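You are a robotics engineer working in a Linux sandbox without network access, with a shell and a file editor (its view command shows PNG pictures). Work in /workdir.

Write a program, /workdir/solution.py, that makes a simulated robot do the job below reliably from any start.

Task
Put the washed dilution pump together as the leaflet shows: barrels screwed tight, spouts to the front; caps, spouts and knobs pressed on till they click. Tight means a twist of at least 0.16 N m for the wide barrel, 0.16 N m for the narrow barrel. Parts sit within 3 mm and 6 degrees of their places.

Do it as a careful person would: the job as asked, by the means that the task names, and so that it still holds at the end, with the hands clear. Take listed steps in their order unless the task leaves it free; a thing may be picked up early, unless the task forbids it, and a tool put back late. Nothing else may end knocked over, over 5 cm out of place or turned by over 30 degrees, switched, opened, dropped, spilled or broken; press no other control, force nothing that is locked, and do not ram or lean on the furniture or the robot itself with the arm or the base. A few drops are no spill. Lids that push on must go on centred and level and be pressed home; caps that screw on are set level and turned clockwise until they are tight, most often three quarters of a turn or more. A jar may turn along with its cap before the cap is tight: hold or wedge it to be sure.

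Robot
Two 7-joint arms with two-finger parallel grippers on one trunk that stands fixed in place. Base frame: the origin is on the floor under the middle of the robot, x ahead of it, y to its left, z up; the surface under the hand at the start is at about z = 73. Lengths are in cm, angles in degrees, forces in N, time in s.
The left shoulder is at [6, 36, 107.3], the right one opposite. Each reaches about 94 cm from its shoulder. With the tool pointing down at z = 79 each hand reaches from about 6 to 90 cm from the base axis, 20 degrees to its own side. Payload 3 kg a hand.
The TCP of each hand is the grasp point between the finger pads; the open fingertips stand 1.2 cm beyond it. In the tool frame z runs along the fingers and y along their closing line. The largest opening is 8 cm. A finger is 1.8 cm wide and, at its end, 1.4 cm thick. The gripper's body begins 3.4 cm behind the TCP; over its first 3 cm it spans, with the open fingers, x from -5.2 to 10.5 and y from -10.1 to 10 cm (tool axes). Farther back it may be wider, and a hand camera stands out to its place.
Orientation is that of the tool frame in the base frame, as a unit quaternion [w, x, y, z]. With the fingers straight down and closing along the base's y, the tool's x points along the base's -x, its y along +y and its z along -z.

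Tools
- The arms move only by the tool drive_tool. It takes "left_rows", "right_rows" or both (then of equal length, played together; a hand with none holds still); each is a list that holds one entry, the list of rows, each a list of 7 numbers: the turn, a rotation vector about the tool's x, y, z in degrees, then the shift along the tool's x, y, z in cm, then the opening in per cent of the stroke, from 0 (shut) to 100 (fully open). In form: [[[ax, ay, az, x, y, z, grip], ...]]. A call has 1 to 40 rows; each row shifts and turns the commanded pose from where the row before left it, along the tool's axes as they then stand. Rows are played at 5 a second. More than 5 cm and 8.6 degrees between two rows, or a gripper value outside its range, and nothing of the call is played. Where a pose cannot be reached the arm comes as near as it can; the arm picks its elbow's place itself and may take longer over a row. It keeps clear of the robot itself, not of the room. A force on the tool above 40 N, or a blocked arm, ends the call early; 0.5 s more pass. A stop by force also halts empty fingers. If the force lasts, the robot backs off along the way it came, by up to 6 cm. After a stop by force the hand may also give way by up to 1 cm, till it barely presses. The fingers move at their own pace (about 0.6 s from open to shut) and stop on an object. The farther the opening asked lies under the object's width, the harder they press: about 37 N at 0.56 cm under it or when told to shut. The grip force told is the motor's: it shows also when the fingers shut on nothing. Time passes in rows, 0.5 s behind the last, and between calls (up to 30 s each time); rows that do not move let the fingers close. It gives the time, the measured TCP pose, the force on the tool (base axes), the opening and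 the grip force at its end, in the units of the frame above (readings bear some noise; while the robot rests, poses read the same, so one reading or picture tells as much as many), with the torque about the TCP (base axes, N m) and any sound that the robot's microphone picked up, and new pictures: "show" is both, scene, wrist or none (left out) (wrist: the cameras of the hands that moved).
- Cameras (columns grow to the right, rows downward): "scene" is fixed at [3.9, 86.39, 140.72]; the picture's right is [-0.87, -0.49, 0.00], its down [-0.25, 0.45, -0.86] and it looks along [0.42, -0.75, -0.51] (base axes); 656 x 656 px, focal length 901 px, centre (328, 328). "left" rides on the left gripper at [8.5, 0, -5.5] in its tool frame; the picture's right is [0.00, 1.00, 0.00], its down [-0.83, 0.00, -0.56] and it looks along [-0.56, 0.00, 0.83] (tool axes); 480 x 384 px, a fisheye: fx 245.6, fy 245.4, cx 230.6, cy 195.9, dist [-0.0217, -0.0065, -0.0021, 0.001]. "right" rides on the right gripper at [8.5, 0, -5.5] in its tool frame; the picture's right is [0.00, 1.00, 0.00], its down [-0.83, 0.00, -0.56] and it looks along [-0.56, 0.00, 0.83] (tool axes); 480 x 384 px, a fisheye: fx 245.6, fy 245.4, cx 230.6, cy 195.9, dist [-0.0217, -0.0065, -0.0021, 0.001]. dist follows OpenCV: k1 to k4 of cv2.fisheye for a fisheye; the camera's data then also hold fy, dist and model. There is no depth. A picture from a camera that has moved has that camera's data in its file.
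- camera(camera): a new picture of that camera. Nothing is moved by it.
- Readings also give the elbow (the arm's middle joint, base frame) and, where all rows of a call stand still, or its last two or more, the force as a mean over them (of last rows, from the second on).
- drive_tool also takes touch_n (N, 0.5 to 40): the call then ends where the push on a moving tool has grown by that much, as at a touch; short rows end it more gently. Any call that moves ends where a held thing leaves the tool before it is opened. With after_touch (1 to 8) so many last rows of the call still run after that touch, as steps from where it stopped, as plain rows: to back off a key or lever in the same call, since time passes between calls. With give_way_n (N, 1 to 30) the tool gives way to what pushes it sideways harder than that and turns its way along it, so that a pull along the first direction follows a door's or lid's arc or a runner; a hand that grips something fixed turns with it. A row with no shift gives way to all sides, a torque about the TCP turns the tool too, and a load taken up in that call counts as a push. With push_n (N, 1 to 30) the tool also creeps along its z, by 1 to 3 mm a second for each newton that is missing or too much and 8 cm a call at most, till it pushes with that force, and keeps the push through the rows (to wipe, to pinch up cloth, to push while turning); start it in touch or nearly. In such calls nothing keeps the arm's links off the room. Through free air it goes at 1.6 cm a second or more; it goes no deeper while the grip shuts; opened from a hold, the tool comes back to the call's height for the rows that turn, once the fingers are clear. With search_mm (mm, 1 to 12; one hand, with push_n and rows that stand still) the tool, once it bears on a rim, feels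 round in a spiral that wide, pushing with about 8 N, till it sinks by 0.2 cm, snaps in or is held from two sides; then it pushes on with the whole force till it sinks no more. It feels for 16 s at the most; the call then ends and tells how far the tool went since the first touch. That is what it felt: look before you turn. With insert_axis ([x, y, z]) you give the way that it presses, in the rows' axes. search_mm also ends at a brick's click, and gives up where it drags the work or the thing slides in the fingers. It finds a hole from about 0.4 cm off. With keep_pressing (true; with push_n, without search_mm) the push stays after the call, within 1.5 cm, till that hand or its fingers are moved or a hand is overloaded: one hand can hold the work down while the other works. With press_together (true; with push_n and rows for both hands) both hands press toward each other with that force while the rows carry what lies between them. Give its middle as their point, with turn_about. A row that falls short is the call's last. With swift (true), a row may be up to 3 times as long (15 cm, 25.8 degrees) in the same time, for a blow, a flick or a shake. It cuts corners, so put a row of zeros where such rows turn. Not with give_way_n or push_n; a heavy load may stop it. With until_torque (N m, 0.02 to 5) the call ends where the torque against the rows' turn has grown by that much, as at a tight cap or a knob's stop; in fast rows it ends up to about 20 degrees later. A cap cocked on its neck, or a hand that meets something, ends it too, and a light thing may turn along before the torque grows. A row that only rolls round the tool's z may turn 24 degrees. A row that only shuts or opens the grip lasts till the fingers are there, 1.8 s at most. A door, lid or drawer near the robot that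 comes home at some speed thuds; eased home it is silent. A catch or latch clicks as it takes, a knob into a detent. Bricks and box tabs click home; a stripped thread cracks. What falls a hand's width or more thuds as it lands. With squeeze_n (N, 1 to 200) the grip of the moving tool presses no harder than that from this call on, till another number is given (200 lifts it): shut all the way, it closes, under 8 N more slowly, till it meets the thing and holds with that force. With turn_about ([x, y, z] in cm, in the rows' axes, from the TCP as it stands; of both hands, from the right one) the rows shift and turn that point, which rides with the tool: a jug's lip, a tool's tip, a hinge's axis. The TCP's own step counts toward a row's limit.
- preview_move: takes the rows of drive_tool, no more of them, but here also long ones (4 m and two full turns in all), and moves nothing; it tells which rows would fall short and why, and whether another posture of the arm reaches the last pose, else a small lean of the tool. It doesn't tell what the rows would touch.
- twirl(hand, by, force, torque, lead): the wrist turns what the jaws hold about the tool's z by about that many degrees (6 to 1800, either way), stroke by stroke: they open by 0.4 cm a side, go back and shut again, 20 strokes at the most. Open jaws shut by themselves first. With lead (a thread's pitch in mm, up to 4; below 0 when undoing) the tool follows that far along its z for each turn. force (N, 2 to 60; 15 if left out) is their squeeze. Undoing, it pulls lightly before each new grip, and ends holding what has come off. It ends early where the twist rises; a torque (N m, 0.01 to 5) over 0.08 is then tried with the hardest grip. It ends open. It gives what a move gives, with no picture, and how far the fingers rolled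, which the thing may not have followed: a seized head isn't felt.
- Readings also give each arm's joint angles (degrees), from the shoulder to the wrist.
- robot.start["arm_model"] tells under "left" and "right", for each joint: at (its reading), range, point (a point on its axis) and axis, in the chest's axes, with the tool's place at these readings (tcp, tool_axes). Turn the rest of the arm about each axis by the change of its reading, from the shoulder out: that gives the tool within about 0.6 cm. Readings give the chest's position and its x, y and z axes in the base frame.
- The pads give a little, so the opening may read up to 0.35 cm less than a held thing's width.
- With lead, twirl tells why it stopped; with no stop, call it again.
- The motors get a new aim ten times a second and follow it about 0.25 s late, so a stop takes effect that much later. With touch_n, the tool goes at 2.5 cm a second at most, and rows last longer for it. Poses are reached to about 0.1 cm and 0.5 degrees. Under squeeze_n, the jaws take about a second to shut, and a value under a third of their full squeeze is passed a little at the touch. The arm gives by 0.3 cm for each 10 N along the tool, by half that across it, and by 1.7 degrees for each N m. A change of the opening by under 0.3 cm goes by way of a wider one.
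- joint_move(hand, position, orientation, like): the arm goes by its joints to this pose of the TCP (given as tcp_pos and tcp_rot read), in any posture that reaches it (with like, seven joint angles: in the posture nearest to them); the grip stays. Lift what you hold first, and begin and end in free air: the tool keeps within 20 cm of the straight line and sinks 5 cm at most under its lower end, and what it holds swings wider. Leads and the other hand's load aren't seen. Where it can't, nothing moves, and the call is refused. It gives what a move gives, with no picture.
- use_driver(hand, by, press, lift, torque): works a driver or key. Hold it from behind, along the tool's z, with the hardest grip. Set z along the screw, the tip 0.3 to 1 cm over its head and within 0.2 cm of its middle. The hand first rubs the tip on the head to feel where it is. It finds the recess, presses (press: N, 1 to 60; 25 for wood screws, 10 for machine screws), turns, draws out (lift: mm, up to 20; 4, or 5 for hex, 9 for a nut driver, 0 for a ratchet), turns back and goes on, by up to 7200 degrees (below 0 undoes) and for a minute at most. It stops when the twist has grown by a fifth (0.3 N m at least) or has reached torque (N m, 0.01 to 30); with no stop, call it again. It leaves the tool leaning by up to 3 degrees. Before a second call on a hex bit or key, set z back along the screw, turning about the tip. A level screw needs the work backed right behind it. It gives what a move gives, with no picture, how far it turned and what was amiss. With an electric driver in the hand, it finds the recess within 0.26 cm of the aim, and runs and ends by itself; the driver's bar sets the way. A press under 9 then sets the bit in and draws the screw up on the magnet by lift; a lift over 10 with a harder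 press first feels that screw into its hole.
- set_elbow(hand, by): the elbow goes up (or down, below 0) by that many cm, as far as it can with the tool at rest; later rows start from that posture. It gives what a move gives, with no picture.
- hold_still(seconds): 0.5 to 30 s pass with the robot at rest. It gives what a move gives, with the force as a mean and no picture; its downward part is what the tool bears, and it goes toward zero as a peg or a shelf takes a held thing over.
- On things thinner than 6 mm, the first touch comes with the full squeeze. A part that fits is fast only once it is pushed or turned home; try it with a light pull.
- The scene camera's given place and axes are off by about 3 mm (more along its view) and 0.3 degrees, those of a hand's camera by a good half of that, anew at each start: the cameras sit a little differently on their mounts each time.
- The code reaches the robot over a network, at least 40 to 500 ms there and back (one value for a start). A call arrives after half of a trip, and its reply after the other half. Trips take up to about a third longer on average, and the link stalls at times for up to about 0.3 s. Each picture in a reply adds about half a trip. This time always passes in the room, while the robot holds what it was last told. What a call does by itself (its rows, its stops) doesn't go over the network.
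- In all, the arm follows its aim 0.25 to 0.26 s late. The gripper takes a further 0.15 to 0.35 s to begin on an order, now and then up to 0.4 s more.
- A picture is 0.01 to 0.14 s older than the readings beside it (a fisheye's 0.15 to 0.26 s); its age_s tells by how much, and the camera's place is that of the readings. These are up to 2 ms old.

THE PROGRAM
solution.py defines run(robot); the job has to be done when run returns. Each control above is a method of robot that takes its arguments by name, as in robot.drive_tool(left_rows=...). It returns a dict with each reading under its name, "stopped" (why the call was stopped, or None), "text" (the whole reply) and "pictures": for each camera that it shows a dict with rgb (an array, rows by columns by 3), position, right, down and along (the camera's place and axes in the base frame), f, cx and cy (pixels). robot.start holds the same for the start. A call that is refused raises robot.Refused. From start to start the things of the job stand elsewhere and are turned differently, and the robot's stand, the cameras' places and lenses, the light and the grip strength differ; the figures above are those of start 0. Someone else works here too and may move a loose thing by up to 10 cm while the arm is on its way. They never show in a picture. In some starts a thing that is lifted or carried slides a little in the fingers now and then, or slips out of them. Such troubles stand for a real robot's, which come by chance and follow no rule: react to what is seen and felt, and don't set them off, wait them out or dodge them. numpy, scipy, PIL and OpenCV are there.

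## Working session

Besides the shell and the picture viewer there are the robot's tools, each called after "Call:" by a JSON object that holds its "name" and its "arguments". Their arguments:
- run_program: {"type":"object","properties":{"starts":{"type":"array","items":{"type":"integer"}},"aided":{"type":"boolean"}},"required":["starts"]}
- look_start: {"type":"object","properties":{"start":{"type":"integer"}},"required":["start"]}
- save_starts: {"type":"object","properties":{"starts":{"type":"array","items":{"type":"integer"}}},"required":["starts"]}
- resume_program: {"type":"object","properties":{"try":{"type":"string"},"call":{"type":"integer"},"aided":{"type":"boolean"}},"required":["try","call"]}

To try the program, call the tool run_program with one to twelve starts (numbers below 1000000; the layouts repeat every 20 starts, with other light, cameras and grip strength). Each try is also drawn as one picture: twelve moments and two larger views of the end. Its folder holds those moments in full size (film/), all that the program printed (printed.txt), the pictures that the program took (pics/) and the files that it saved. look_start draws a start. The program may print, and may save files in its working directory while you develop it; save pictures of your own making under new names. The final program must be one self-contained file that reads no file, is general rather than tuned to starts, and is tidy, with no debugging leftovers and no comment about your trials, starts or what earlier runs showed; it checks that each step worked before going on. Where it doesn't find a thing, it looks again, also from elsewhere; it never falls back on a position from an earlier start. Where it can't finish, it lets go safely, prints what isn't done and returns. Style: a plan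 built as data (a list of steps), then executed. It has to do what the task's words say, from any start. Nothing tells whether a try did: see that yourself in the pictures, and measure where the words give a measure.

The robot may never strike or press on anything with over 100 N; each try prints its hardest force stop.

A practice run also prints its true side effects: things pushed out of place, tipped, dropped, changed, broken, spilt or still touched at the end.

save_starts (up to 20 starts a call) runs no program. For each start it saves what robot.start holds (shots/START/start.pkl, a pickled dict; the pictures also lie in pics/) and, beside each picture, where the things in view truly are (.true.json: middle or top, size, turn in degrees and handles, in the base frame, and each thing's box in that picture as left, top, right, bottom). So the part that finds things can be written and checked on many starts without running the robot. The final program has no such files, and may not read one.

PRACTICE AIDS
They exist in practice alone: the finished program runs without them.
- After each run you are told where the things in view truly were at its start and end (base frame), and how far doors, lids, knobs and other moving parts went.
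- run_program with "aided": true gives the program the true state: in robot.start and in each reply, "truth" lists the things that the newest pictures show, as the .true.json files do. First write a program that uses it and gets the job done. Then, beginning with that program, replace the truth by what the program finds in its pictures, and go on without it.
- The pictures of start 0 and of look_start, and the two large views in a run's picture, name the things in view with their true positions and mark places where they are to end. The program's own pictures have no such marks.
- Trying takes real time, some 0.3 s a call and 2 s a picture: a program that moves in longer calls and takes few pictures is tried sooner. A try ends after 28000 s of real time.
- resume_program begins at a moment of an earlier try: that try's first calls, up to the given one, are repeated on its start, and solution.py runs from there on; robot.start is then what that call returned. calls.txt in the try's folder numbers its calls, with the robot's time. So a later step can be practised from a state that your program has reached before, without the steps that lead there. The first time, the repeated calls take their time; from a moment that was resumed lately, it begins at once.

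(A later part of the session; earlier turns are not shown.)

```bash
cd /workdir; cat src/a_* src/b_*
```

```text
import functools
import itertools
import re
from dataclasses import dataclass, field, replace

import cv2
import numpy as np
from scipy import ndimage
from scipy.spatial import ConvexHull, cKDTree
from scipy.spatial.transform import Rotation


# ----------------------------------------------------------------------------- poses (4 x 4, cm, degrees)

X, Y, Z = np.eye(3)


def length(v):
    return np.linalg.norm(v, axis=-1)


def unit(v):
    v = np.asarray(v, float)
    return v / (length(v)[..., None] + 1e-12)


def turn(axis, degrees=1.0):
    vector = np.asarray(axis, float) * np.asarray(degrees, float)[..., None]
    return Rotation.from_rotvec(vector.reshape(-1, 3), degrees=True).as_matrix().reshape(vector.shape + (3,))


def turn_vector(rot):
    return Rotation.from_matrix(rot).as_rotvec(degrees=True)


def angle_between(a, b):
    return np.degrees(np.arccos(np.clip(np.sum(unit(a) * unit(b), -1), -1, 1)))


def swing(a, b):
    """The smallest rotation that takes direction a to direction b."""
    return turn(unit(np.cross(a, np.asarray(b) + (1e-7, 2e-7, 0))), angle_between(a, b))


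def bearing(degrees):
    radians = np.radians(degrees)
    return np.stack([np.cos(radians), np.sin(radians), 0 * radians], -1)


def heading(v):
    return np.degrees(np.arctan2(v[..., 1], v[..., 0]))


def wrap(degrees):
    return (degrees + 180) % 360 - 180


def pose_of(position=(0, 0, 0), rot=np.eye(3)):
    position = np.asarray(position, float)
    pose = np.zeros(np.broadcast_shapes(position.shape[:-1], rot.shape[:-2]) + (4, 4))
    pose[..., :3, :3], pose[..., :3, 3], pose[..., 3, 3] = rot, position, 1
    return pose


def inverse(pose):
    back = np.swapaxes(pose[..., :3, :3], -1, -2)
    return pose_of(-(back @ pose[..., :3, 3:])[..., 0], back)


def carry(pose, points):
    """Points moved by a pose, or by each of several poses."""
    points = np.asarray(points, float)
    origin = pose[..., :3, 3]
    return points @ np.swapaxes(pose[..., :3, :3], -1, -2) + (origin[..., None, :] if points.ndim > 1 else origin)


def shifted(pose, by):
    return pose_of(pose[..., :3, 3] + by, pose[..., :3, :3])


def turned(pose, rot, about):
    return pose_of(about + rot @ (pose[:3, 3] - about), rot @ pose[:3, :3])


def tilt_of(pose):
    return angle_between(pose[..., :3, 2], Z)


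def steps_between(a, b, pitch):
    """Middles of equal steps of about this pitch from a to b."""
    count = max(1, round(abs(b - a) / pitch))
    return a + (np.arange(count) + 0.5) / count * (b - a)


def grid(*axes):
    return np.stack(np.meshgrid(*axes, indexing="ij"), -1).reshape(-1, len(axes))


def all_round(apart):
    """Directions in all of space, about so many degrees apart."""
    return np.concatenate([turn(Z, steps_between(0, 360, apart / np.sin(np.radians(tilt)))) @ turn(Y, tilt) @ Z
                           for tilt in steps_between(0, 180, apart)])


def any_turn(apart, spins=(0,)):
    """Rotations that point z all round, each with these spins about it."""
    return (swing(Z, all_round(apart))[:, None] @ turn(Z, spins)).reshape(-1, 3, 3)


def all_yaws(rots, apart):
    return (turn(Z, np.arange(0, 360, apart))[:, None] @ np.array(rots)).reshape(-1, 3, 3)


def spread(rots, points):
    """The poses that are turned in each of these ways and have each of these points at the origin."""
    return (pose_of(rot=rots)[:, None] @ pose_of(-np.array(points, float))).reshape(-1, 4, 4)


def ramp(value, low, high):
    return np.clip((value - low) / (high - low), 0, 1)


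# ----------------------------------------------------------------------------- shapes

def slab(start, step, low, high):
    """Where the lines start + t * step enter and leave low..high."""
    step = np.where(np.abs(step) < 1e-9, 1e-9, step)
    a, b = (low - start) / step, (high - start) / step
    return np.minimum(a, b), np.maximum(a, b)


def circle(radius, z, pitch):
    angle = steps_between(0, 2 * np.pi, min(pitch / radius, 0.5))
    c, s = np.cos(angle), np.sin(angle)
    return np.stack([radius * c, radius * s, z + 0 * c], 1), np.stack([-s, c, 0 * c], 1)


class Piece:
    """A simple body. It gives its edges as seen from an eye, where rays meet it, and its distance."""
    inset = 0.02

    def __init__(self, paint=None, at=None):
        self.paint = paint
        self.at = np.eye(4) if at is None else at
        self.back = inverse(self.at)


class Round(Piece):
    """A turned body about z with a profile of (radius, z) corners."""

    def __init__(self, profile, paint=None, at=None, rims=True):
        super().__init__(paint, at)
        self.profile, self.rims = profile, rims
        self.bands = [(a, b) for a, b in zip(profile, profile[1:]) if b[1] > a[1]]
        self.radii, self.lows, self.highs = np.array(
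            [(min(a[0], b[0]), a[1], b[1]) for a, b in self.bands]).T[:, :, None]

    def edges(self, eye, pitch):
        found = [circle(r, z, pitch) for r, z in self.profile] if self.rims else []
        for (r0, z0), (r1, z1) in self.bands:
            slope = (r1 - r0) / (z1 - z0)
            cosine = (r0 + slope * (eye[2] - z0)) / (np.hypot(*eye[:2]) + 1e-9)
            if abs(cosine) < 1:
                z = steps_between(z0, z1, pitch)[:, None]
                for side in (1, -1):
                    out = bearing(np.degrees(np.arctan2(eye[1], eye[0]) + side * np.arccos(cosine)))
                    found.append((out * (r0 + slope * (z - z0)) + z * Z, unit(out * slope + Z) + 0 * z))
        return found

    def meet(self, eye, rays):
        a = rays[:, 0] ** 2 + rays[:, 1] ** 2 + 1e-12
        b = rays[:, :2] @ eye[:2]
        square = b * b - a * (eye[:2] @ eye[:2] - (self.radii - self.inset) ** 2)
        root = np.sqrt(np.maximum(square, 0))
        enter, leave = slab(eye[2], rays[:, 2], self.lows, self.highs)
        enter, leave = np.maximum(enter, (-b - root) / a), np.minimum(leave, (root - b) / a)
        return np.where((square > 0) & (enter < leave) & (leave > 0), enter, np.inf).min(0)

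    def distance(self, points):
        radii = np.array([[max(a[0], b[0])] for a, b in self.bands])
        out = np.hypot(points[:, 0], points[:, 1]) - radii
        over = np.maximum(self.lows - points[:, 2], points[:, 2] - self.highs)
        return (np.hypot(np.maximum(out, 0), np.maximum(over, 0)) + np.minimum(np.maximum(out, over), 0)).min(0)

    def skin(self, pitch):
        levels = list(self.profile) + [(a[0], z) for a, b in self.bands for z in steps_between(a[1], b[1], pitch)]
        return np.concatenate([circle(r, z, pitch)[0] for r, z in levels])


class Box(Piece):
    def __init__(self, low, high, paint=None, at=None):
        super().__init__(paint, at)
        self.low, self.high = np.minimum(low, high), np.maximum(low, high)

    def edges(self, eye, pitch):
        found = []
        for k in range(3):
            spans = list(zip(self.low, self.high))
            spans[k] = steps_between(*spans[k], pitch)
            points = grid(*spans)
            found.append((points, np.eye(3)[k] + 0 * points))
        return found

    def meet(self, eye, rays):
        enter, leave = slab(eye, rays, self.low + self.inset, self.high - self.inset)
        enter, leave = enter.max(1), leave.min(1)
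        return np.where((enter < leave) & (leave > 0), enter, np.inf)

    def distance(self, points):
        out = np.maximum(self.low - points, points - self.high)
        return np.linalg.norm(np.maximum(out, 0), axis=1) + np.minimum(out.max(1), 0)

    def skin(self, pitch):
        points = grid(*[np.linspace(a, b, 2 + int((b - a) / pitch)) for a, b in zip(self.low, self.high)])
        return points[self.distance(points) > -1e-6]


class Ball(Piece):
    def __init__(self, radius):
        super().__init__(None, pose_of(radius * Z))
        self.radius = radius

    def edges(self, eye, pitch):
        near = self.radius ** 2 / np.linalg.norm(eye)
        points, tangents = circle(np.sqrt(self.radius ** 2 - near ** 2), near, pitch)
        facing = swing(Z, unit(eye))
        return [(points @ facing.T, tangents @ facing.T)]

    def meet(self, eye, rays):
        b = rays @ eye
        square = b * b - eye @ eye + (self.radius - self.inset) ** 2
        return np.where(square > 0, -b - np.sqrt(np.abs(square)), np.inf)

    def distance(self, points):
        return np.linalg.norm(points, axis=1) - self.radius

    def skin(self, pitch):
        directions = grid(*[(-1, 0, 1)] * 3)
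        return self.radius * unit(directions[directions.any(1)])


class Shape:
    """A rigid thing: solid pieces, dark round holes (x, y, z, radius, facing), and a hollow (radius, depth) in its foot."""

    def __init__(self, pieces, holes=(), hollow=None, pitch=0.2):
        self.pieces, self.holes, self.hollow, self.pitch = list(pieces), holes, hollow, pitch
        self.skin = np.concatenate([carry(p.at, p.skin(0.7)) for p in self.pieces])
        self.hull = self.skin[ConvexHull(self.skin).vertices]
        self.middle, self.half = (self.skin.min(0) + self.skin.max(0)) / 2, np.ptp(self.skin, axis=0) / 2
        self.corners = self.hull[np.unique((all_round(25) @ self.hull.T).argmax(1))]
        self.reach = float(length(self.skin - self.middle).max())
        self.height = self.skin[:, 2].max()
        self.paint = next((piece.paint for piece in self.pieces if piece.paint), None)

    def sketches(self):
        """Directions all round, and for each a thinned outline: its length, points, directions across, and where paint lies."""
        directions = all_round(12)
        outlines = [self.outline(self.middle + 25 * direction, 0.6) for direction in directions]
        picks = [np.linspace(0, len(points) - 1, 60).astype(int) for points, _, _ in outlines]
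        points, across, paints = (np.array([values[pick] for values, pick in zip(column, picks)]) for column in zip(*outlines))
        sizes = np.array([len(outline[0]) for outline in outlines])
        return cKDTree(directions), sizes / sizes.mean(), np.float32(points), np.float32(across), paints == self.paint

    def lowest(self, poses):
        return carry(poses, self.hull)[..., 2].min(-1)

    def gaps(self, poses, points, limit):
        """For each pose, how near the shape comes to the points; no more than the limit."""
        result, middles = np.full(len(poses), float(limit)), carry(poses, self.middle)
        points = points[cKDTree(middles).query(points, distance_upper_bound=self.reach + limit)[0] < np.inf]
        for first in range(0, len(poses), 64):
            local = carry(inverse(poses[first:first + 64]), points)
            near = np.nonzero((np.abs(local - self.middle) < self.half + limit).all(-1))
            np.minimum.at(result, first + near[0], self.distance(local[near]))
        return result

    def meet(self, eye, rays):
        return np.min([p.meet(carry(p.back, eye), rays @ p.at[:3, :3]) for p in self.pieces], 0)

    def distance(self, points):
        return np.min([p.distance(carry(p.back, points)) for p in self.pieces], 0)

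    def outline(self, eye, coarse=1.0):
        """Visible edge points, the direction across each edge, and the paint that lies in that direction."""
        pitch = self.pitch * coarse
        found = [(carry(p.at, points), tangents @ p.at[:3, :3].T, [p.paint or ""] * len(points))
                 for p in self.pieces for points, tangents in p.edges(carry(p.back, eye), pitch)]
        points, tangents, paints = (np.concatenate(column) for column in zip(*found))
        paints = paints.astype("U6")
        across = unit(np.cross(tangents, points - eye))
        aside = 0.006 * np.linalg.norm(eye - points, axis=1, keepdims=True) * across
        ahead, behind = (np.isfinite(self.meet(eye, unit(points + s * aside - eye))) for s in (1, -1))
        across[behind & ~ahead] *= -1
        paints[ahead == behind] = ""
        sunken = np.zeros(len(points), bool)
        for x, y, z, radius, facing, paint in [(*hole, "dark") for hole in self.holes] + self.hollow_rims():
            if (eye[2] - z) * facing > 0.15 * np.linalg.norm(eye - (x, y, z)):
                rim, along = circle(radius, z, min(pitch / 2, radius / 3) if paint else pitch)
                inward = unit(np.cross(along, rim + (x, y, 0) - eye))
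                inward *= -np.sign(np.sum(inward[:, :2] * rim[:, :2], 1))[:, None]
                points, across = np.vstack([points, rim + (x, y, 0)]), np.vstack([across, inward])
                paints, sunken = np.append(paints, [paint] * len(rim)), np.append(sunken, [facing < 0 < z] * len(rim))
        seen = self.meet(eye, unit(points - eye)) > np.linalg.norm(points - eye, axis=1) - 0.04
        if sunken.any():
            mouth = points + (eye - points) * points[:, 2:] / (points[:, 2:] - eye[2])
            seen |= sunken & (length(mouth) < self.hollow[0])
        return points[seen], across[seen], paints[seen]

    def hollow_rims(self):
        return [(0, 0, z, self.hollow[0], -1, "") for z in (0, self.hollow[1])] if self.hollow else []


def rod(radius, low, high, paint=None, at=None, rims=True):
    return Round([(radius, low), (radius, high)], paint, at, rims)


def tube(radius, a, b):
    a, b = np.array(a, float), np.array(b, float)
    return rod(radius, 0, np.linalg.norm(b - a), at=pose_of(a, swing(Z, unit(b - a))), rims=False)


def finger_pieces(opening, inset=0.0):
    pieces = []
    for side in (1, -1):
        face = side * opening / 2
        pieces.append(Box((-0.9, face + side * inset, -0.75), (0.9, face + side * 1.5, 1.15)))
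        pieces.append(Box((-1.05, face + side * max(0.3, 5 * inset), -2.0), (1.05, face + side * 2.2, -0.6)))
        pieces.append(Box((-1.1, face + side * max(0.3, 5 * inset), -4.0), (1.1, face + side * 2.75, -2.0)))
    return pieces


@functools.lru_cache(maxsize=None)
def gripper_shape(opening):
    """What the hand hides from its own camera, in the tool frame."""
    return Shape([Box((-2.1, -10.2, -10.0), (2.1, 10.2, -3.3))] + finger_pieces(opening, 0.2))


@functools.lru_cache(maxsize=None)
def fingers_shape(opening):
    return Shape(finger_pieces(opening))


HAND = Shape([Box((-2.1, -10.2, -11), (2.1, 10.2, -3.4)), Box((-5.2, -1.8, -9), (3.1, 1.8, -4.5)),
              Box((6.4, -2, -9), (11, 2, -3.8)), Box((2, -0.6, -10.5), (8, 0.6, -5.5)),
              Box((-3, 0, -15.5), (3, 9, -11)), rod(4.6, -22, -9)])


@functools.lru_cache(maxsize=None)
def whole_hand(opening):
    return Shape(HAND.pieces + finger_pieces(opening))


def cage_shape(skirt, flange, paint):
    profile = [(skirt - 0.12, 0), (skirt, 0.15), (skirt, 1.2), (flange, 1.2), (flange, 1.5), (0.6, 1.5), (0.6, 2.7)]
    return Shape([Round(profile, paint)], holes=[(0, 0, 2.7, 0.3, 1)], pitch=0.15)


def cap_shape(radius, paint):
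    return Shape([rod(radius, 0, 1.3, paint)], [(0, 0, 1.3, 0.5, 1), (0, 0, 0.9, 0.5, -1)], (radius - 0.25, 0.9), radius / 10)


def barrel_shape(collar, radius, paint):
    return Shape([rod(collar, 0, 1.7, paint), rod(radius, 1.7, 8.5)], pitch=collar / 10)


def plunger_shape(radius):
    return Shape([rod(radius, 0, 0.9, rims=False), rod(radius, 0, 0.5, "white"), rod(radius, 0.9, 1.5, "white"),
                  Round([(0.45, 1.5), (0.45, 7.5), (0.29, 7.5), (0.29, 9.35)])], pitch=0.25)


KNOB = Shape([Round([(0.8, 0), (0.8, 0.5), (1.05, 0.85), (1.05, 1.62), (0.87, 1.88)], "red")],
             holes=[(0, 0, 0, 0.32, -1)], pitch=0.15)
SPOUT_BENDS = [(0, 0, 3.0), (0, 0, 5.3), (0.3, 0, 6.0), (1, 0, 6.3), (3.25, 0, 6.3), (3.95, 0, 6.0), (4.25, 0, 5.3), (4.25, 0, 4.1)]
SPOUT = Shape([Round([(0.37, 0), (0.37, 1.15), (0.73, 1.15), (0.73, 3.0)], "dark")]
              + [tube(0.25, a, b) for a, b in zip(SPOUT_BENDS, SPOUT_BENDS[1:])])
BAR = Shape([Box((-7.5, -1.2, 0), (7.5, 1.2, 0.8))], pitch=0.4,
            holes=[(x, 0, z, 0.38, facing) for x in (-4.5, 4.5) for z, facing in ((0, -1), (0.8, 1))])
LEAFLET = Shape([Box((0, -21, 0), (0.2, 21, 29.7), "white", pose_of(0.5 * Z, turn(Y, 30)))], pitch=1.0)
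MAT = Shape([Box((-9, -15, 0), (9, 15, 0.8), "white")], pitch=0.8)
BASE = Shape([Box((-6.5, -10.9, 0), (6.5, 10.9, 1.4)), Box((-5.1, -8.5, 1.4), (5.1, 8.5, 5), "white"),
              rod(2.2, 5, 6.2, at=pose_of((1.7, 4.5, 0))), rod(1.3, 5, 6.2, at=pose_of((1.7, -4.5, 0)))],
             holes=[(1.7, 4.5, 6.2, 0.96, 1), (1.7, -4.5, 6.2, 0.66, 1), (-3.7, 4.5, 5, 0.45, 1), (-3.7, -4.5, 5, 0.45, 1)],
             pitch=0.4)
```

```bash
cd /workdir; cat src/e_* src/f_*
```

```text
# ----------------------------------------------------------------------------- the parts

WIDEST = 7.8
ROUND = tuple(range(0, 360, 15))
DOWN = np.diag([-1.0, 1.0, -1.0])
FROM_ABOVE = (0, 15, -15, 30, -30, 45, -45, 60, -60)
FROM_BELOW = (75, -75, 90, -90, 105, -105, 120, -120, 135, -135, 150, -150, 165, -165, 180)


@dataclass(eq=False)
class Grip:
    """A way to hold a part: the tool's pose in the part's frame, the width there, and the line that the pads meet."""
    tool: np.ndarray
    width: float
    line: np.ndarray
    cost: float
    spins: tuple = ()       # the part's turns about its z that it serves, if not all those of its kind

    @property
    def opening(self):
        return min(self.width + 1.3, WIDEST)


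def grips(width, low, high, height, pitches=FROM_ABOVE, cost=0.0, sides=(0,), x=0.0):
    line = np.linspace((x, 0, low), (x, 0, high), 7)
    return [Grip(pose_of((x, 0, height), turn(Z, side) @ DOWN @ turn(Y, pitch)), width, line, cost + min(abs(pitch), 90) / 15)
            for side in sides for pitch in pitches]


def pinches(shape, pose):
    """Grips with a level closing line, from any side, on a part that lies so: good enough to fetch it into the open."""
    points = carry(pose, np.concatenate([carry(piece.at, piece.skin(0.25)) for piece in shape.pieces]))
    centre = points[length(points - points.mean(0)).argmin()] if shape.reach > 3.5 else points.mean(0)
    found = []
    for yaw in ROUND:
        upright = pose_of((*centre[:2], max(centre[2], points[:, 2].min() + 1.3)), turn(Z, yaw) @ DOWN)
        local = carry(inverse(upright), points)
        local = local[(np.abs(local[:, 0]) < 0.9) & (np.abs(local[:, 2] - 0.2) < 0.95)]
        if len(local):
            a, b = (local[np.abs(local[:, 1] - side) < 0.06].mean(0) for side in (local[:, 1].min(), local[:, 1].max()))
            if angle_between(b - a, Y) < 25:
                contact = inverse(pose) @ upright @ pose_of((a + b) / 2)
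                found += [Grip(contact @ pose_of(rot=turn(Y, pitch)), np.ptp(local[:, 1]), contact[None, :3, 3], 6 + abs(pitch) / 15, (0,))
                          for pitch in (0, 15, -15, 30, 45)]
    return found


@dataclass(eq=False)
class Kind:
    """What is known of a kind of part. Its frame stands on its foot, with z up as it sits in the pump."""
    name: str
    shape: Shape
    mark: tuple             # paint, radius and height of the patch by which it is spotted
    grips: list
    lies: tuple = ()        # rotation vectors of the ways it can come to rest, other than upright
    spins: tuple = ROUND    # turns about its z that make no difference to it

    @property
    def is_ball(self):
        return isinstance(self.shape.pieces[0], Ball)

    @property
    def is_stubby(self):
        """Small and round, with a hole in one end only."""
        return self.shape.reach < 1.7 and not self.is_ball

    @property
    def is_long(self):
        return self.shape.height > 5

    def resting(self, rot, place):
        """Its pose when it rests, turned so, with its patch over a place on the floor."""
        below = (rot @ (self.mark[2] * Z)) * (1, 1, 0) + (self.shape.skin @ rot[2]).min() * Z
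        return pose_of(place - below, rot)

    def attitudes(self, lie):
        rot = turn(lie)
        if self.spins == ROUND and abs(rot[2, 2]) > 0.999:
            return rot[None]
        return turn(Z, np.arange(0, 360, 30 if self.shape.reach < 3.5 else 12)) @ rot

    def clues(self):
        """Patches by which it is spotted however it lies: their paint, their radius, and its poses about each."""
        paint, radius, height = self.mark
        if self.shape is SPOUT:
            return [(paint, radius, spread(any_turn(14, range(0, 360, 18)), [height * Z])),
                    ("white", 0.3, spread(all_yaws(turn(self.lies), 10), [(0, 0, 4), *SPOUT_BENDS[1:5], (2.1, 0, 6.3), *SPOUT_BENDS[5:7]]))]
        if self.shape is BAR:
            rots = [turn(Y, pitch) @ turn(X, roll) for roll in (0, 30, 55, 90, -55, -30) for pitch in (0, 9, -9)]
            return [(paint, radius, spread(all_yaws(rots, 4), [(4.5, 0, height)])),
                    (paint, 0.9, spread(all_yaws(rots[::3], 5), grid(np.arange(0.6, 7, 1.2), [0], [0.4])))]
        poses = spread(any_turn(7 if self.is_long else 18), [height * Z])
        if radius > 1.1:
            offsets = grid(*[0.6 * np.arange(-4, 5)] * 2, [0])
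            rots = np.concatenate([self.attitudes(lie)[::1 if lie[1] > 30 else 3] for lie in (0 * Z, *self.lies)])
            aside = pose_of(offsets[length(offsets) < radius + 0.3])[:, None] @ spread(rots, [height * Z])
            poses = np.concatenate([poses, aside.reshape(-1, 4, 4)])
        return [(paint, radius, poses)]

    def squared(self, pose):
        """The same pose, as far as the part's symmetry allows with z up and with its y axis level."""
        if self.shape is BAR and tilt_of(pose) > 90:
            return pose @ pose_of(BAR.height * Z, turn(X, 180))
        if self.is_ball:
            return pose_of(carry(pose, self.shape.middle) - self.shape.middle)
        if self.spins != ROUND:
            return pose
        return pose_of(pose[:3, 3], turn(Z, heading(pose[:3, 2])) @ turn(Y, tilt_of(pose)))

    def topples_to(self, tilt):
        """The tilt at which it comes to rest when it is let go at this tilt."""
        heights = -self.shape.lowest(pose_of(rot=turn(Y, np.arange(0, 181, 2))) @ pose_of(-self.shape.skin.mean(0)))
        index = round(min(tilt, 180) / 2)
        while True:
            first = max(index - 2, 0)
            lowest = first + heights[first:index + 3].argmin()
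            if lowest == index:
                return 2 * index
            index = lowest

    def proof(self, pose, views):
        """How well the pictures bear out that such a part is there."""
        score = match(self.shape, pose, views, 0.2 if self.shape is BAR else 0.6)
        if self.is_ball:
            score += 0.5 * np.median([shine(view, self.shape, pose) for view in views]) - 0.35
        return score


def tipped(*degrees):
    return tuple(angle * Y for angle in degrees)


def ball_kind(name, radius):
    return Kind(name, Shape([Ball(radius)], pitch=radius / 6), ("glint", 0.3, 1.7 * radius),
                grips(2 * radius, radius, radius, radius + 0.45))


def cage_kind(paint, skirt, flange, lies):
    return Kind(f"{paint} cage", cage_shape(skirt, flange, paint), (paint, flange, 1.5),
                grips(1.2, 1.6, 2.7, 3.05) + grips(2 * flange, 1.2, 1.5, 1.75, FROM_ABOVE + FROM_BELOW[:4], cost=3)
                + grips(2 * flange, 1.2, 1.5, 1.35, FROM_BELOW, cost=3), lies)


def barrel_kind(name, paint, collar, radius):
    return Kind(name, barrel_shape(collar, radius, paint), (paint, min(collar, 2.0), 1.3),
                grips(2 * radius, 5.5, 8.5, 7.5) + grips(2 * collar, 0, 1.7, 0.85, FROM_BELOW), tipped(18, 92, 180))


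def plunger_kind(name, radius, lying):
    return Kind(name, plunger_shape(radius), ("white", radius, 1.4),
                grips(0.9, 5.5, 7.5, 7.35, FROM_ABOVE + FROM_BELOW[:4])
                + grips(0.9, 2.5, 4.0, 3.2, FROM_BELOW[:8]), tipped(18, lying))


def cap_kind(paint, radius):
    return Kind(f"{paint} cap", cap_shape(radius, paint), (paint, radius, 1.0),
                grips(2 * radius, 0, 1.3, 1.3) + grips(2 * radius, 0, 1.3, 0.65, FROM_BELOW), tipped(18, 90, 180))


def spout_grips():
    """At the bend; else by the nut from the side, or on the level stretch with the hand rolled about it."""
    level = np.linspace((1.5, 0, 6.3), (2.7, 0, 6.3), 3)
    rolled = [Grip(pose_of((2.1, 0, 6.3), turn(X, roll) @ turn(Z, side) @ DOWN @ turn(Y, pitch)), 0.5, level, 6 + abs(roll) / 15)
              for side in (0, 180) for roll in (0, 20, -20, 35, -35, 50, -50) for pitch in (0, 20, -20, 40, -40)]
    return (grips(0.5, 4.2, 6.0, 5.9, FROM_ABOVE + (8, -8, 22, -22), sides=(0, 180), x=0.3) + rolled
            + grips(1.46, 1.15, 3.0, 2.7, (45, -45, 60, -60, 75, -75, 90, -90), cost=3, sides=(90, 270, 120, 240, 60, 300)))


def bar_grips():
    """Across it, best at its middle; failing that, with the hand rolled about it, or by the faces of one end."""
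    square = [grip for x in range(-5, 6) for grip in grips(2.4, 0, 0.8, 1.0, FROM_ABOVE[:4], cost=0.8 * abs(x), x=x)]
    rolled = [replace(grip, tool=turned(grip.tool, turn(X, roll), 0.4 * Z), width=2.5, cost=grip.cost + 10)
              for grip in square[::4] for roll in (14, -14)]
    flat = [Grip(pose_of((x, 0, 0.4), turn(X, roll) @ DOWN @ turn(Y, pitch)) @ pose_of(-0.5 * Z), 0.8, np.array([(x, 0, 0.4)]), 8)
            for x in (-6.2, 6.2) for roll in (90, -90) for pitch in FROM_ABOVE[:5]]
    return square + rolled + flat


LARGE_BALL, SMALL_BALL = ball_kind("large ball", 0.9), ball_kind("small ball", 0.6)
BLUE_CAGE = cage_kind("blue", 0.88, 1.55, tipped(18, 58, 128, 180))
ORANGE_CAGE = cage_kind("orange", 0.58, 1.05, tipped(68, 108, 180))
WIDE_BARREL = barrel_kind("wide barrel", "blue", 2.7, 2.42)
NARROW_BARREL = barrel_kind("narrow barrel", "orange", 1.8, 1.45)
WIDE_PLUNGER, NARROW_PLUNGER = plunger_kind("wide plunger", 2.0, 102), plunger_kind("narrow plunger", 1.15, 96)
BLUE_CAP, ORANGE_CAP = cap_kind("blue", 2.7), cap_kind("orange", 1.8)
SPOUT_KIND = Kind("spout", SPOUT, ("dark", 0.75, 2.0), spout_grips(), (90 * X, -90 * X), spins=(0,))
BAR_KIND = Kind("handle bar", BAR, ("dark", 0.4, 0.8), bar_grips(), spins=(0, 180))
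KNOB_KIND = Kind("knob", KNOB, ("red", 1.0, 1.3), grips(2.1, 1.0, 1.7, 1.7, FROM_ABOVE + FROM_BELOW), tipped(83, 140, 180))


@dataclass(eq=False)
class Part:
    kind: Kind
    pose: np.ndarray = None         # None while it is held or lost
    last_seen: np.ndarray = None
    fitted: bool = False
    dropped: bool = False
    searches: int = 0
    misses: list = field(default_factory=list)      # tool poses from which it was not got

    @property
    def middle(self):
        return carry(self.pose, self.kind.shape.middle)

    def unseen_end(self, views):
        """A stubby part's ends are told apart by the hole; gives the way its upper end faces, if no view looks at that."""
        end = self.pose[:3, 2] * np.sign(self.pose[2, 2])
        return end if self.kind.is_stubby and all(angle_between(view.eye - self.middle, end) > 55 for view in views) else None


# ----------------------------------------------------------------------------- arms and hands

STROKE = 8.0


class Trouble(Exception):
    """A step did not go as planned."""


class NoWay(Trouble):
    """A hand can't get to where it should."""


class Arm:
    """The arm's own geometry, to judge which tool poses it reaches at ease."""
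    EASY = np.array([0.0, 25.0, 0.0, 100.0, 0.0, 55.0, 0.0])

    def __init__(self, model, chest):
        self.at = np.array(model["at"], float)
        self.low, self.high = np.array(model["range"], float).T
        self.points, self.axes = carry(chest, model["point"]), np.array(model["axis"]) @ chest[:3, :3].T
        self.tool = chest @ pose_of(model["tcp"], np.array(model["tool_axes"], float).T)
        self.hand = np.sign(self.axes[0, 2])
        self.mid_yaw = self.yaw(self.tool, 0) + self.hand * (self.at[6] - (self.low[6] + self.high[6]) / 2)

    def yaw(self, tools, middle=None):
        """The tool's turn about its own axis, counted from the arm's direction and within the wrist's range."""
        middle = self.mid_yaw if middle is None else middle
        upright = swing(tools[..., :3, 2], -Z) @ tools[..., :3, :3]
        return middle + wrap(heading(-upright[..., 0]) - heading(tools[..., :3, 3] - self.points[0]) - middle)

    def tool_at(self, positions, pointing, yaws):
        return pose_of(positions, swing(-Z, pointing) @ turn(Z, yaws + heading(positions - self.points[0])) @ DOWN)

    def forward(self, joints):
        moved, points, axes = np.eye(4) + np.zeros((len(joints), 4, 4)), [], []
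        for point, axis, change in zip(self.points, self.axes, (joints - self.at).T):
            points.append(carry(moved, point))
            axes.append(moved[:, :3, :3] @ axis)
            rot = turn(axis, change)
            moved = moved @ pose_of(point - rot @ point, rot)
        return moved @ self.tool, np.stack(points, 1), np.stack(axes, 1)

    def spheres(self, joints):
        """Middles of spheres that hold the arm, with the forearm's bow to one side, and, the last three, the hand."""
        tools, points, axes = self.forward(joints)
        forearm = np.linspace(points[:, 3], points[:, 4], 7, axis=1)
        bow = forearm[:, 4:] + self.hand * np.array([[3.5], [6.0], [7.0]]) * axes[:, 5:6]
        hand = carry(tools, [(0, 0, -27), (0, 0, -19), (0, 5, -7), (0, -5, -7), (5.5, 0, -7)])
        return np.concatenate([(points[:, 1:2] + points[:, 3:4]) / 2, forearm, bow, hand], 1)

    def posture(self, tools):
        """For each tool pose: how strained the arm is there (over 50: out of reach), and its joint angles."""
        joints = np.tile(self.EASY, (len(tools), 1))
        joints[:, 0] = self.hand * heading(tools[:, :3, 3] - self.points[0])
        joints[:, 6] = (self.low[6] + self.high[6]) / 2 - self.hand * (self.yaw(tools) - self.mid_yaw)
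        for settling in np.linspace(1, -0.5, 24).clip(0):
            reached, points, axes = self.forward(joints)
            miss = np.hstack([tools[:, :3, 3] - reached[:, :3, 3],
                              0.4 * turn_vector(tools[:, :3, :3] @ np.swapaxes(reached[:, :3, :3], 1, 2))])
            slope = np.concatenate([np.radians(np.cross(axes, reached[:, None, :3, 3] - points)), 0.4 * axes], 2)
            wish = 0.4 * (joints.clip(self.low + 20, self.high - 20) - joints)
            wish[:, 2] -= 0.15 * settling * joints[:, 2]
            left = miss - np.einsum("nj,njk->nk", settling * wish, slope)
            pull = np.linalg.solve(np.swapaxes(slope, 1, 2) @ slope + 0.002 * np.eye(6), left[..., None])
            step = settling * wish + (slope @ pull)[..., 0]
            step *= 25 / np.abs(step).max(1, keepdims=True).clip(25)
            joints = (joints + step).clip(self.low + 3, self.high - 3)
        cramped = ramp(np.minimum(joints - self.low, self.high - joints), 25, 3) ** 2
        crooked = ramp(np.abs(joints[:, 2]), 25, 90) + ramp(np.abs(joints[:, 4]), 45, 120) + ramp(joints[:, 5], 15, -10)
        stretched = ramp(joints[:, 3], 55, 30) ** 2
        return 100 * ramp(length(miss), 0.05, 0.3) + 4 * cramped.sum(1) + 2 * crooked + 5 * stretched, joints


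class Link:
    """The robot's calls, with the newest readings and the cameras."""

    def __init__(self, robot):
        self.robot, self.reading, self.cameras = robot, dict(robot.start), {}
        self.clicked = False
        chest = pose_of(self.reading["chest position"], np.array(self.reading["chest axes"], float).T)
        self.hands = [Hand(self, side, Arm(self.reading["arm_model"][side], chest)) for side in ("left", "right")]

    def call(self, control, **arguments):
        try:
            reply = getattr(self.robot, control)(**arguments)
        except self.robot.Refused as refusal:
            raise Trouble(f"{control} was refused: {refusal}") from refusal
        self.reading.update({key: value for key, value in reply.items() if value is not None})
        for sound in re.findall(r"snap|pop", "".join(re.findall(r"heard:.*", reply["text"]))):
            self.clicked = sound == "snap"
        return reply

    def views(self, reply):
        pictures = reply.get("pictures") or {}
        return [View(self.cameras.setdefault(hand.side, Camera(pictures[hand.side])), pictures[hand.side], hand.pose, hand.opening)
                for hand in self.hands if hand.side in pictures]

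    def drive(self, paths, rest=2, **options):
        """Moves hands along paths of tool poses, together, and lets them come to rest."""
        count = max(len(path) for path in paths.values()) + rest
        rows = {hand: hand.rows(path, count) for hand, path in paths.items()}
        calls = -(-count // 40)
        for call, chunk in enumerate(np.array_split(np.arange(count), calls), 1):
            given = {key: value for key, value in options.items() if key != "show" or call == calls}
            reply = self.call("drive_tool", **{f"{hand.side}_rows": [rows[hand][chunk].tolist()] for hand in rows}, **given)
            if reply.get("stopped"):
                break
        return reply


class Hand:
    def __init__(self, link, side, arm):
        self.link, self.side, self.arm = link, side, arm
        self.grip = 100.0

    def read(self, name):
        return np.array(self.link.reading[f"{self.side}_{name}"], float)

    @property
    def pose(self):
        return pose_of(self.read("tcp_pos"), Rotation.from_quat(np.roll(self.read("tcp_rot"), -1)).as_matrix())

    @property
    def opening(self):
        return float(self.read("opening"))

    @property
    def joints(self):
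        return self.read("joint angles")

    def rows(self, path, count=0):
        poses = np.concatenate([self.pose[None], path, np.repeat(path[-1:], max(0, count - len(path)), 0)])
        steps = inverse(poses[:-1]) @ poses[1:]
        return np.column_stack([turn_vector(steps[:, :3, :3]), steps[:, :3, 3], np.full(len(steps), self.grip)])

    def line(self, start, end, pitch=4.5, degrees=8.2, eased=True):
        """Tool poses from start to end, turning the way that the wrist's range allows."""
        ends = np.stack([start, end])
        yaws = self.arm.yaw(ends)
        angle = length(turn_vector(start[:3, :3].T @ end[:3, :3]))
        if angle < 15:
            yaws[1] = yaws[0] + wrap(yaws[1] - yaws[0])
        least = max(1, int(length(end[:3, 3] - start[:3, 3]) / pitch), int(angle / degrees))
        for count in itertools.count(least):
            share = np.linspace(0, 1, count + 1)
            if eased:
                share = share - 0.7 * np.sin(2 * np.pi * share) / (2 * np.pi) * min(1.0, 8 / count)
            poses = self.arm.tool_at(*[np.multiply.outer(1 - share, a) + np.multiply.outer(share, b)
                                       for a, b in (ends[:, :3, 3], ends[:, :3, 2], yaws)])
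            steps = inverse(poses[:-1]) @ poses[1:]
            if length(steps[:, :3, 3]).max() <= pitch and length(turn_vector(steps[:, :3, :3])).max() <= degrees:
                return poses[1:]

    def path(self, corners, pitch=4.5):
        """Poses along straight lines through the corners, with a short rest at each."""
        lines = [self.line(a, b, pitch, eased=pitch > 1) for a, b in zip([self.pose, *corners], corners)]
        return np.concatenate([np.concatenate([line, line[-1:]]) for line in lines])[:-1]

    def go(self, *corners, pitch=4.5, **options):
        return self.link.drive({self: self.path(corners, pitch)}, **options)

    def shift(self, by, **options):
        return self.go(shifted(self.pose, by), **options)

    def stay(self, rows=1, **options):
        return self.link.drive({self: self.pose[None]}, rest=rows - 1, **options)

    def open_to(self, width, **options):
        self.grip = float(np.clip(100 * width / STROKE, 0, 100))
        return self.stay(**options)

    def swing_to(self, target, joints):
        x, y, z, w = Rotation.from_matrix(target[:3, :3]).as_quat().tolist()
        return self.link.call("joint_move", hand=self.side, position=target[:3, 3].tolist(), orientation=[w, x, y, z],
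                              like=joints.tolist())

    def feel(self, target, pitch=0.5, touch=4.0, **options):
        """Goes slowly to the target, or till it touches something."""
        return self.go(target, pitch=pitch, touch_n=touch, **options)

    def push_down(self, force, rows=6, **options):
        return self.stay(rows, push_n=force, insert_axis=(-self.pose[2, :3]).tolist(), **options)

    def off(self, target):
        return length(target[:3, 3] - self.pose[:3, 3])

    def settle(self, target, within=0.12, tries=2):
        """Trims the tool's place, by its readings, till it is at the target."""
        for _ in range(tries):
            if self.off(target) < within or self.feel(target, 0.25).get("stopped"):
                break
```

```bash
cd /workdir; cat src/g_*
```

```text
# ----------------------------------------------------------------------------- what stands on the table

TABLE = 73.0
WORK_AREA = (22, -56), (100, 58)
CLEAR, FAINT = 0.44, 0.32       # how well pictures bear out a part that is taken on sight, and one that is looked at again


class World:
    """The pump's base, the mats, the parts, and the heights of everything else."""

    def __init__(self, plan):
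        self.plan, self.parts = plan, [Part(step.kind) for step in plan]
        self.base, self.table, self.mats, self.leaflet = None, TABLE, [], None
        self.ground = Sheet((20, -62), (108, 62), 0.5)
        self.heights, self.clutter = None, np.zeros((0, 3))
        self.mirages = []           # places at which a kind of part was looked for in vain

    def solids(self, without=()):
        return [(BASE, self.base)] + [(part.kind.shape, part.pose) for part in self.parts
                                      if part.pose is not None and part not in without]

    def obstacles(self, without=(), bold=0):
        """Points on everything that stands on the table. The map of unknown things errs large; bold trims it."""
        clutter = self.clutter
        if bold:
            clutter = self.surface(ndimage.grey_erosion(np.where(self.heights > self.table + 3.5, self.heights, self.table), bold))
        points = np.concatenate([clutter - 0.4 * Z] + [carry(pose, shape.skin) for shape, pose in self.solids(without)])
        return points[points[:, 2] > self.table + 0.3]

    def floor(self, points, margin=0.0):
        level = np.full(points.shape[:-1], self.table)
        for _, pose in self.mats:
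            level[(np.abs(carry(inverse(pose), points)[..., :2]) < np.array([9, 15]) + margin).all(-1)] = self.table + 0.8
        return level

    def over_floor(self, shape, poses, margin=0.3):
        points = carry(poses, shape.skin)
        return (points[..., 2] - self.floor(points, margin)).min(-1)

    def vacant(self, points, depth=0.0):
        """Whether these points lie outside all known things."""
        points = np.atleast_2d(points)
        return all(shape.distance(carry(inverse(pose), points)).min() > -depth for shape, pose in self.solids()
                   if length(points[0] - carry(pose, shape.middle)) < shape.reach + 10)

    def find_base(self, views):
        found = []
        for _, plate in Sheet(*WORK_AREA).rectangles(views, "white", (13, 21.8), TABLE + 1.4, 2):
            for side in (0, 180):
                near = best_views(views, plate[:3, 3], 6)
                pose = fit(BASE, plate @ pose_of(-1.4 * Z, turn(Z, side)), near, LEVEL)
                found.append((match(BASE, pose, near), pose))
        score, pose = max(found, key=lambda item: item[0], default=(0, None))
        if score < 0.42:
            raise Trouble("the pump's base is not to be seen")
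        self.move_base(pose)

    def find_mats(self, views):
        self.mats = [(MAT, fit(MAT, shifted(top, -0.8 * Z), views, LEVEL, windows=(4, 2, 1.5)))
                     for score, top in Sheet(*WORK_AREA).rectangles(views, "white", (18, 30), self.table + 0.8, 2) if score > 0.7]

    def calibrate(self, views):
        """Finds the base's place and how the cameras sit on their mounts, together."""
        start = shifted(self.base, (TABLE - self.base[2, 3]) * Z)
        self.move_base(fit(BASE, start, views, (2, 2, 0.05, 0.01, 0.01, 10), calibrate=True))
        self.table = self.base[2, 3]

    def move_base(self, pose):
        for part in self.parts:
            if part.fitted:
                part.pose = pose @ inverse(self.base) @ part.pose
        self.base = pose

    def follow_base(self, views):
        """Checks that the base is where it was, or near; it is loose on the table."""
        pose = fit(BASE, self.base, views, (0.5, 0.5, 0.01, 0.01, 0.01, 3), windows=(7, 5, 3, 2, 1.5))
        score = match(BASE, pose, views)
        if score > 0.25 and score > match(BASE, self.base, views) + 0.08:
            self.move_base(pose)
        return score > 0.25

    def seated(self, step, view):
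        """Whether the view shows the step's part in its place."""
        pose = fit(step.kind.shape, self.base @ step.home, [view], (0.08, 0.08, 0.08, 1, 1, 2), windows=(3, 2, 1.5))
        return step.kind.proof(pose, [view]) > step.clearness

    def open_steps(self, kind, point, within):
        """The steps yet to be done with this kind of part whose place lies under or over the point."""
        taken = [part.middle for part in self.parts if part.fitted and part.kind is kind]
        middles = {step: carry(self.base @ step.home, kind.shape.middle) for step in self.plan if step.kind is kind}
        return [step for step, middle in middles.items()
                if length((middle - point)[:2]) < within and all(length(middle - other) > 1 for other in taken)]

    def is_home(self, step, part):
        return length(part.middle - carry(self.base @ step.home, part.kind.shape.middle)) < 0.35 and tilt_of(part.pose) < 8

    def candidates(self, kind, sheet, views, lies, raised=0.0):
        def allowed(spot):
            return self.may_lie(kind, spot, -0.25) and not (kind.is_ball and self.buried(spot))

        found = hunt(kind, sheet, views, self.table + raised, lies, allowed, lambda spot: self.floor(spot[None], -1.0)[0] + raised)
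        return sorted((item for item in found if self.plausible(kind, item[1])), key=lambda item: -item[0])

    def may_lie(self, kind, spot, depth):
        return (length(spot - self.base[:3, 3]) < 62 and self.vacant(spot, depth)
                and (self.leaflet is None or not self.under_leaflet(spot)[2])
                and not any(k is kind and length(spot - at) < 2 for k, at in self.mirages))

    def support(self, points):
        """The highest level on which a thing at these points could rest."""
        over_base = (np.abs(carry(inverse(self.base), points)[:, :2]) < (6.5, 10)).all(1)
        cells = ((points[:, :2] - self.ground.low) / self.ground.pitch).astype(int).clip(0, np.array(self.heights.shape) - 1)
        return np.max([self.floor(points, 1), self.table + 5 * over_base, self.heights[tuple(cells.T)].clip(None, self.table + 2.5)], 0)

    def unrest(self, kind, poses):
        """A cost for poses that sink into the floor, float over it, or would have to lean on something."""
        corners = carry(poses, kind.shape.corners)
        gap = (corners[..., 2] - self.floor(corners, -0.3)).min(-1)
        leaning = np.abs(wrap(2 * tilt_of(poses))) / 2
        return 0.3 * (-gap - 0.1).clip(0) + 0.06 * ramp(gap, 0.2, 0.5) + 0.05 * ramp(np.minimum(leaning, 80 - leaning), 5, 12) * kind.is_long

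    def rummage(self, kind, sheet, views):
        """Rough poses of a part that lies or leans in any way: turned every way about each likely patch."""
        found = [np.zeros((0, 4, 4))]
        for paint, radius, poses in kind.clues:
            heights = -kind.shape.lowest(poses)
            for z in self.table + np.arange(heights.min(), 12, 0.6):
                spots = np.array([(*place, z) for _, place in sheet.blobs(views, paint, radius, z, 150)]).reshape(-1, 3)
                resting = ((z - heights > self.floor(spots, -1)[:, None] - 0.45)
                           & (z - heights < self.support(spots)[:, None] + 1.2) & (heights < 5))
                likely = (shifted(poses[which], spot) for spot, which in zip(spots, resting) if which.any() and self.may_lie(kind, spot, 0.2))
                found += itertools.islice(likely, np.clip(20000 // len(poses), 8, 60))
        return np.concatenate(found)

    def buried(self, point):
        tall = self.clutter[self.clutter[:, 2] > self.table + 5]
        return np.sum(length(tall[:, :2] - point[:2]) < 0.8) > 1

    def plausible(self, kind, pose):
        """A loose part neither sinks into anything nor floats, unless it has entered its place."""
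        foot = carry(inverse(self.base), kind.squared(pose)[:3, 3])
        if any(length(foot[:2] - step.place) < 0.6 and step.seat - 0.6 < foot[2] < step.mouth and tilt_of(kind.squared(pose)) < 20
               for step in self.open_steps(kind, pose[:3, 3], 3)):
            return True
        skin, middle = carry(pose, kind.shape.skin), carry(pose, kind.shape.middle)
        on_base = BASE.distance(carry(inverse(self.base), skin)).min() < 0.6
        others = np.concatenate([carry(at, np.vstack([shape.skin, shape.middle])) for shape, at in self.solids()])
        return (self.table - 0.7 < skin[:, 2].min() and (on_base or skin[:, 2].min() < self.table + 2.6)
                and self.vacant(skin, depth=0.4) and self.vacant(middle) and kind.shape.gaps(pose[None], others, 0)[0] > -0.4)

    def put(self, part, pose):
        """Notes where a part is, and strikes what had been mapped there as something unknown."""
        part.pose = part.kind.squared(pose)
        part.last_seen = part.middle
        if self.heights is not None:
            tops = np.column_stack([self.ground.places, self.heights.ravel()])
            covered = part.kind.shape.distance(carry(inverse(part.pose), tops)) < 1.5
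            self.set_heights(np.where(covered.reshape(self.heights.shape), self.table, self.heights))

    def refit(self, kind, pose, views, spread=1.0):
        """Fits a loose part to the views, without letting it sink into what it rests on."""
        pose = fit(kind.shape, pose, views, spread * np.array([0.5, 0.5, 0.5, 10, 10, 20]))
        gap = self.over_floor(kind.shape, pose, -0.5)
        if gap < -0.1 or kind.is_ball and gap < 0.35:
            pose = fit(kind.shape, shifted(pose, -gap * Z), views, (0.3, 0.3, 0.005, 3, 3, 5), windows=(3, 2, 1.5))
        return pose

    def sheet_round(self, part, span):
        extent = span + max(0.0, part.kind.shape.reach - 2.5)
        return Sheet(part.last_seen - extent, part.last_seen + extent, 0.125 if extent < 7 else 0.25)

    def likeliest(self, found, centre):
        return max(found, key=lambda item: item[0] - 0.004 * length(item[1][:2, 3] - centre[:2]), default=(0, None))

    def recognise(self, part, views, span, guess=None):
        """Finds the part, however it lies, in close views of the place where it was last seen. Gives how clearly it shows."""
        part.pose, kind = None, part.kind
        guesses = [self.base @ step.home for step in self.open_steps(kind, part.last_seen, 1.5)] + [guess] * (guess is not None)
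        if kind.is_ball:
            return self.recognise_ball(part, views, span, guesses)
        sighting = Sighting(kind, views, self.solids() + self.mats, [(LEAFLET, self.leaflet)] * (self.leaflet is not None))
        unrest, found = functools.partial(self.unrest, kind), []
        for extent in (0, 5, span):
            if extent:
                guesses = sighting.climb(self.rummage(kind, self.sheet_round(part, extent), views), unrest)[:8]
            else:
                guesses += [pose for _, pose in self.candidates(kind, self.sheet_round(part, 4), views, [0 * Z])[:3]]
            for pose in (self.refit(kind, pose, views, 0.6 if extent else 1.0) for pose in guesses):
                score = sighting.score(pose[None])[0]
                if self.plausible(kind, pose):
                    found.append((max(score, kind.proof(pose, views) - 0.2) - unrest(pose), pose))
                elif part.dropped:
                    found.append((score - unrest(pose) - 0.1, pose))
            score, pose = self.likeliest(found, part.last_seen)
            if score > CLEAR + 0.1 * part.dropped:
                break
        if score < FAINT:
            return 0.0
        self.put(part, self.likeliest_attitude(sighting, pose) if kind.shape.reach < 3.5 else pose)
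        return score

    def likeliest_attitude(self, sighting, pose):
        """For a small part that looks nearly alike from all sides: the attitude, in about the same place, that fits best."""
        def about_middle(rots):
            return shifted(spread(rots, [shape.middle]), carry(pose, shape.middle))

        kind, shape, views = sighting.kind, sighting.kind.shape, sighting.views
        lies = [0 * Z, *kind.lies]
        guesses = [pose, *about_middle(np.concatenate([pose[None, :3, :3] @ turn(Y, 180), *map(kind.attitudes, lies)])),
                   *sighting.climb(about_middle(any_turn(18)), functools.partial(self.unrest, kind))[:6]]
        poses = np.array([fit(shape, guess, views, (0.3, 0.3, 0.3, 3, 3, 10), windows=(3, 2, 1.5)) for guess in guesses])
        leaning = ramp(np.abs(tilt_of(poses)[:, None] - length(np.array(lies))).min(1), 5, 12)
        looks = [likeness(shape, pose, views) + (0 if kind.is_stubby else 2 * match(shape, pose, views)) for pose in poses]
        return poses[(looks + sighting.score(poses) - self.unrest(kind, poses) - 0.1 * leaning).argmax()]

    def recognise_ball(self, part, views, span, guesses):
        """The balls look much alike; where the other one is found instead, the two change roles."""
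        centre, twins = part.last_seen, [p for p in self.parts if p.kind.is_ball and (p is part or not p.fitted)]
        found = [(pose, part) for pose in guesses]
        for extent in (4, span):
            near_base = extent > 4 and BASE.distance(carry(inverse(self.base), centre[None]))[0] < extent
            for ball, raised in itertools.product(twins, (0.0, 5.0)[:1 + int(near_base)]):
                found += [(pose, ball) for _, pose in self.candidates(ball.kind, self.sheet_round(part, extent), views, [0 * Z], raised)[:4]]
            fitted = [(self.refit(ball.kind, pose, views), ball) for pose, ball in found]
            score, pose, *ball = self.likeliest([(ball.kind.proof(pose, views), pose, ball) for pose, ball in fitted
                                                 if self.plausible(ball.kind, pose)], centre)
            if score > 0.36:
                if ball[0] is not part and ball[0].pose is not None:
                    part.last_seen = ball[0].last_seen
                self.put(ball[0], pose)
                if ball[0] is part:
                    return score
                found = []
        return 0.0

    def assign(self, kinds, sheet, views, least, upright=False):
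        """Gives the lost parts of these kinds the best places that the pictures show, surest first."""
        lost = [part for part in self.parts if part.pose is None and part.kind in kinds]
        found = [(score, kind, pose) for kind in dict.fromkeys(part.kind for part in lost)
                 for score, pose in self.candidates(kind, sheet, views, [0 * Z] if upright else [0 * Z, *kind.lies])]
        for score, kind, pose in sorted(found, key=lambda item: -item[0]):
            part = next((part for part in lost if part.kind is kind and part.pose is None), None)
            if part and score > least and self.plausible(kind, pose):
                self.put(part, pose)

    def survey(self, views):
        """Finds the base and all parts whose place is not known in views of the whole table."""
        if self.base is None:
            self.find_base(views)
            self.calibrate(views)
            self.find_mats(views)
            self.find_leaflet(views)
        elif not self.follow_base(best_views(views, self.base[:3, 3], 6)):
            self.find_base(views)
        sheet, kinds = Sheet(*WORK_AREA), [part.kind for part in self.parts if not part.kind.is_ball]
        self.assign(kinds, sheet, views, 0.43, upright=True)
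        self.assign(kinds, sheet, views, 0.3)
        self.map_clutter(views)
        for kind in (LARGE_BALL, SMALL_BALL):
            self.assign([kind], sheet, views, 0.05)

    def find_leaflet(self, views):
        """The leaflet's foot lies on the border of something tall, and it faces the pump."""
        tall = ndimage.binary_opening(carve(self.ground, views, self.solids(), self.mats, self.table) > self.table + 8, iterations=8)
        border = (ndimage.binary_dilation(tall) & ~ndimage.binary_erosion(tall, iterations=5, border_value=1))[::3, ::3]
        feet = np.insert(self.ground.place(3 * np.argwhere(border)), 2, self.table, 1)
        feet = feet[np.abs(feet[:, 1]) < 42]
        yaws = heading(feet - self.base[:3, 3])[:, None] + np.arange(-40, 41, 4)
        guesses = pose_of(feet[:, None], turn(Z, yaws)).reshape(-1, 4, 4)
        likely = distinct([(score, pose) for score, pose in zip(bright_sheet(guesses, views), guesses) if score > 0.2], 3)
        poses = []
        for _, guess in likely[:4]:
            slid = fit(LEAFLET, guess, views, LEVEL, windows=(10, 7, 5)) @ pose_of(np.outer(np.arange(-16, 16.1, 0.5), Y))
            poses.append(fit(LEAFLET, slid[bright_sheet(slid, views).argmax()], views, LEVEL, windows=(7, 5, 3, 2)))
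        self.leaflet = max([(0.5, None)] + [(match(LEAFLET, pose, views), pose) for pose in poses], key=lambda item: item[0])[1]

    def under_leaflet(self, points, margin=0.0):
        """For each point: how far it lies behind the leaflet's foot and to its side, and whether the leaflet hides it."""
        x, y, _ = np.moveaxis(carry(inverse(self.leaflet), points), -1, 0)
        return x, np.abs(y), (np.abs(y) < 21 + margin * (1 + x / 4)) & (x > -margin) & (x < 20)

    def map_clutter(self, views):
        heights = carve(self.ground, views, self.solids(), self.mats, self.table)
        places = np.column_stack([self.ground.places, heights.ravel()])
        if self.leaflet is not None:
            behind, aside, hidden = self.under_leaflet(places, 2.5)
            places[hidden, 2] = self.table + ((aside < 21.5) * ((behind + 0.5) * 1.73).clip(0, 26.6))[hidden]
        known = np.concatenate([carry(pose, shape.skin) for shape, pose in self.solids()])
        shaded = (self.floor(places, 1.5) > self.table) | (cKDTree(known[:, :2]).query(places[:, :2])[0] < 2.5)
        places[places[:, 2] < self.table + np.where(shaded, 5, 0.8), 2] = self.table
        heights = places[:, 2].reshape(heights.shape)
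        self.set_heights(np.where(shaded.reshape(heights.shape), ndimage.grey_opening(heights, 7), ndimage.grey_opening(heights, 2)))

    def set_heights(self, heights):
        if self.heights is None or np.abs(heights - self.heights).max() > 0.2:
            self.heights = heights
            self.clutter = self.surface(cv2.dilate(heights, np.ones((2, 2), np.uint8), anchor=(0, 0))[::2, ::2], 2)

    def surface(self, tops, step=1):
        """Points on the tops and flanks of a height map, whose cells span so many cells of the ground's raster."""
        feet = cv2.erode(tops, np.ones((3, 3), np.uint8))
        return np.array([(*self.ground.place(step * (cell + 0.5) - 0.5), z) for cell in np.argwhere(tops > self.table + 0.5)
                         for z in np.arange(tops[tuple(cell)], feet[tuple(cell)] - 0.1, -1.5)]).reshape(-1, 3)

    def free_spots(self):
        """Places on the bare table, with the free room round each."""
        places = np.column_stack([self.ground.places, self.heights.ravel()])
        taken = ((places[:, 2] > self.table + 0.3) | (self.floor(places) > self.table)).reshape(self.heights.shape)
        for shape, pose in self.solids():
            cells = ((carry(pose, shape.skin)[:, :2] - self.ground.low) / self.ground.pitch).astype(int)
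            taken[tuple(cells.clip(0, np.array(taken.shape) - 1).T)] = True
        taken[:16] = True
        room = ndimage.distance_transform_edt(~taken) * self.ground.pitch
        return places.reshape(*room.shape, 3)[::4, ::4].reshape(-1, 3), room[::4, ::4].ravel()
```

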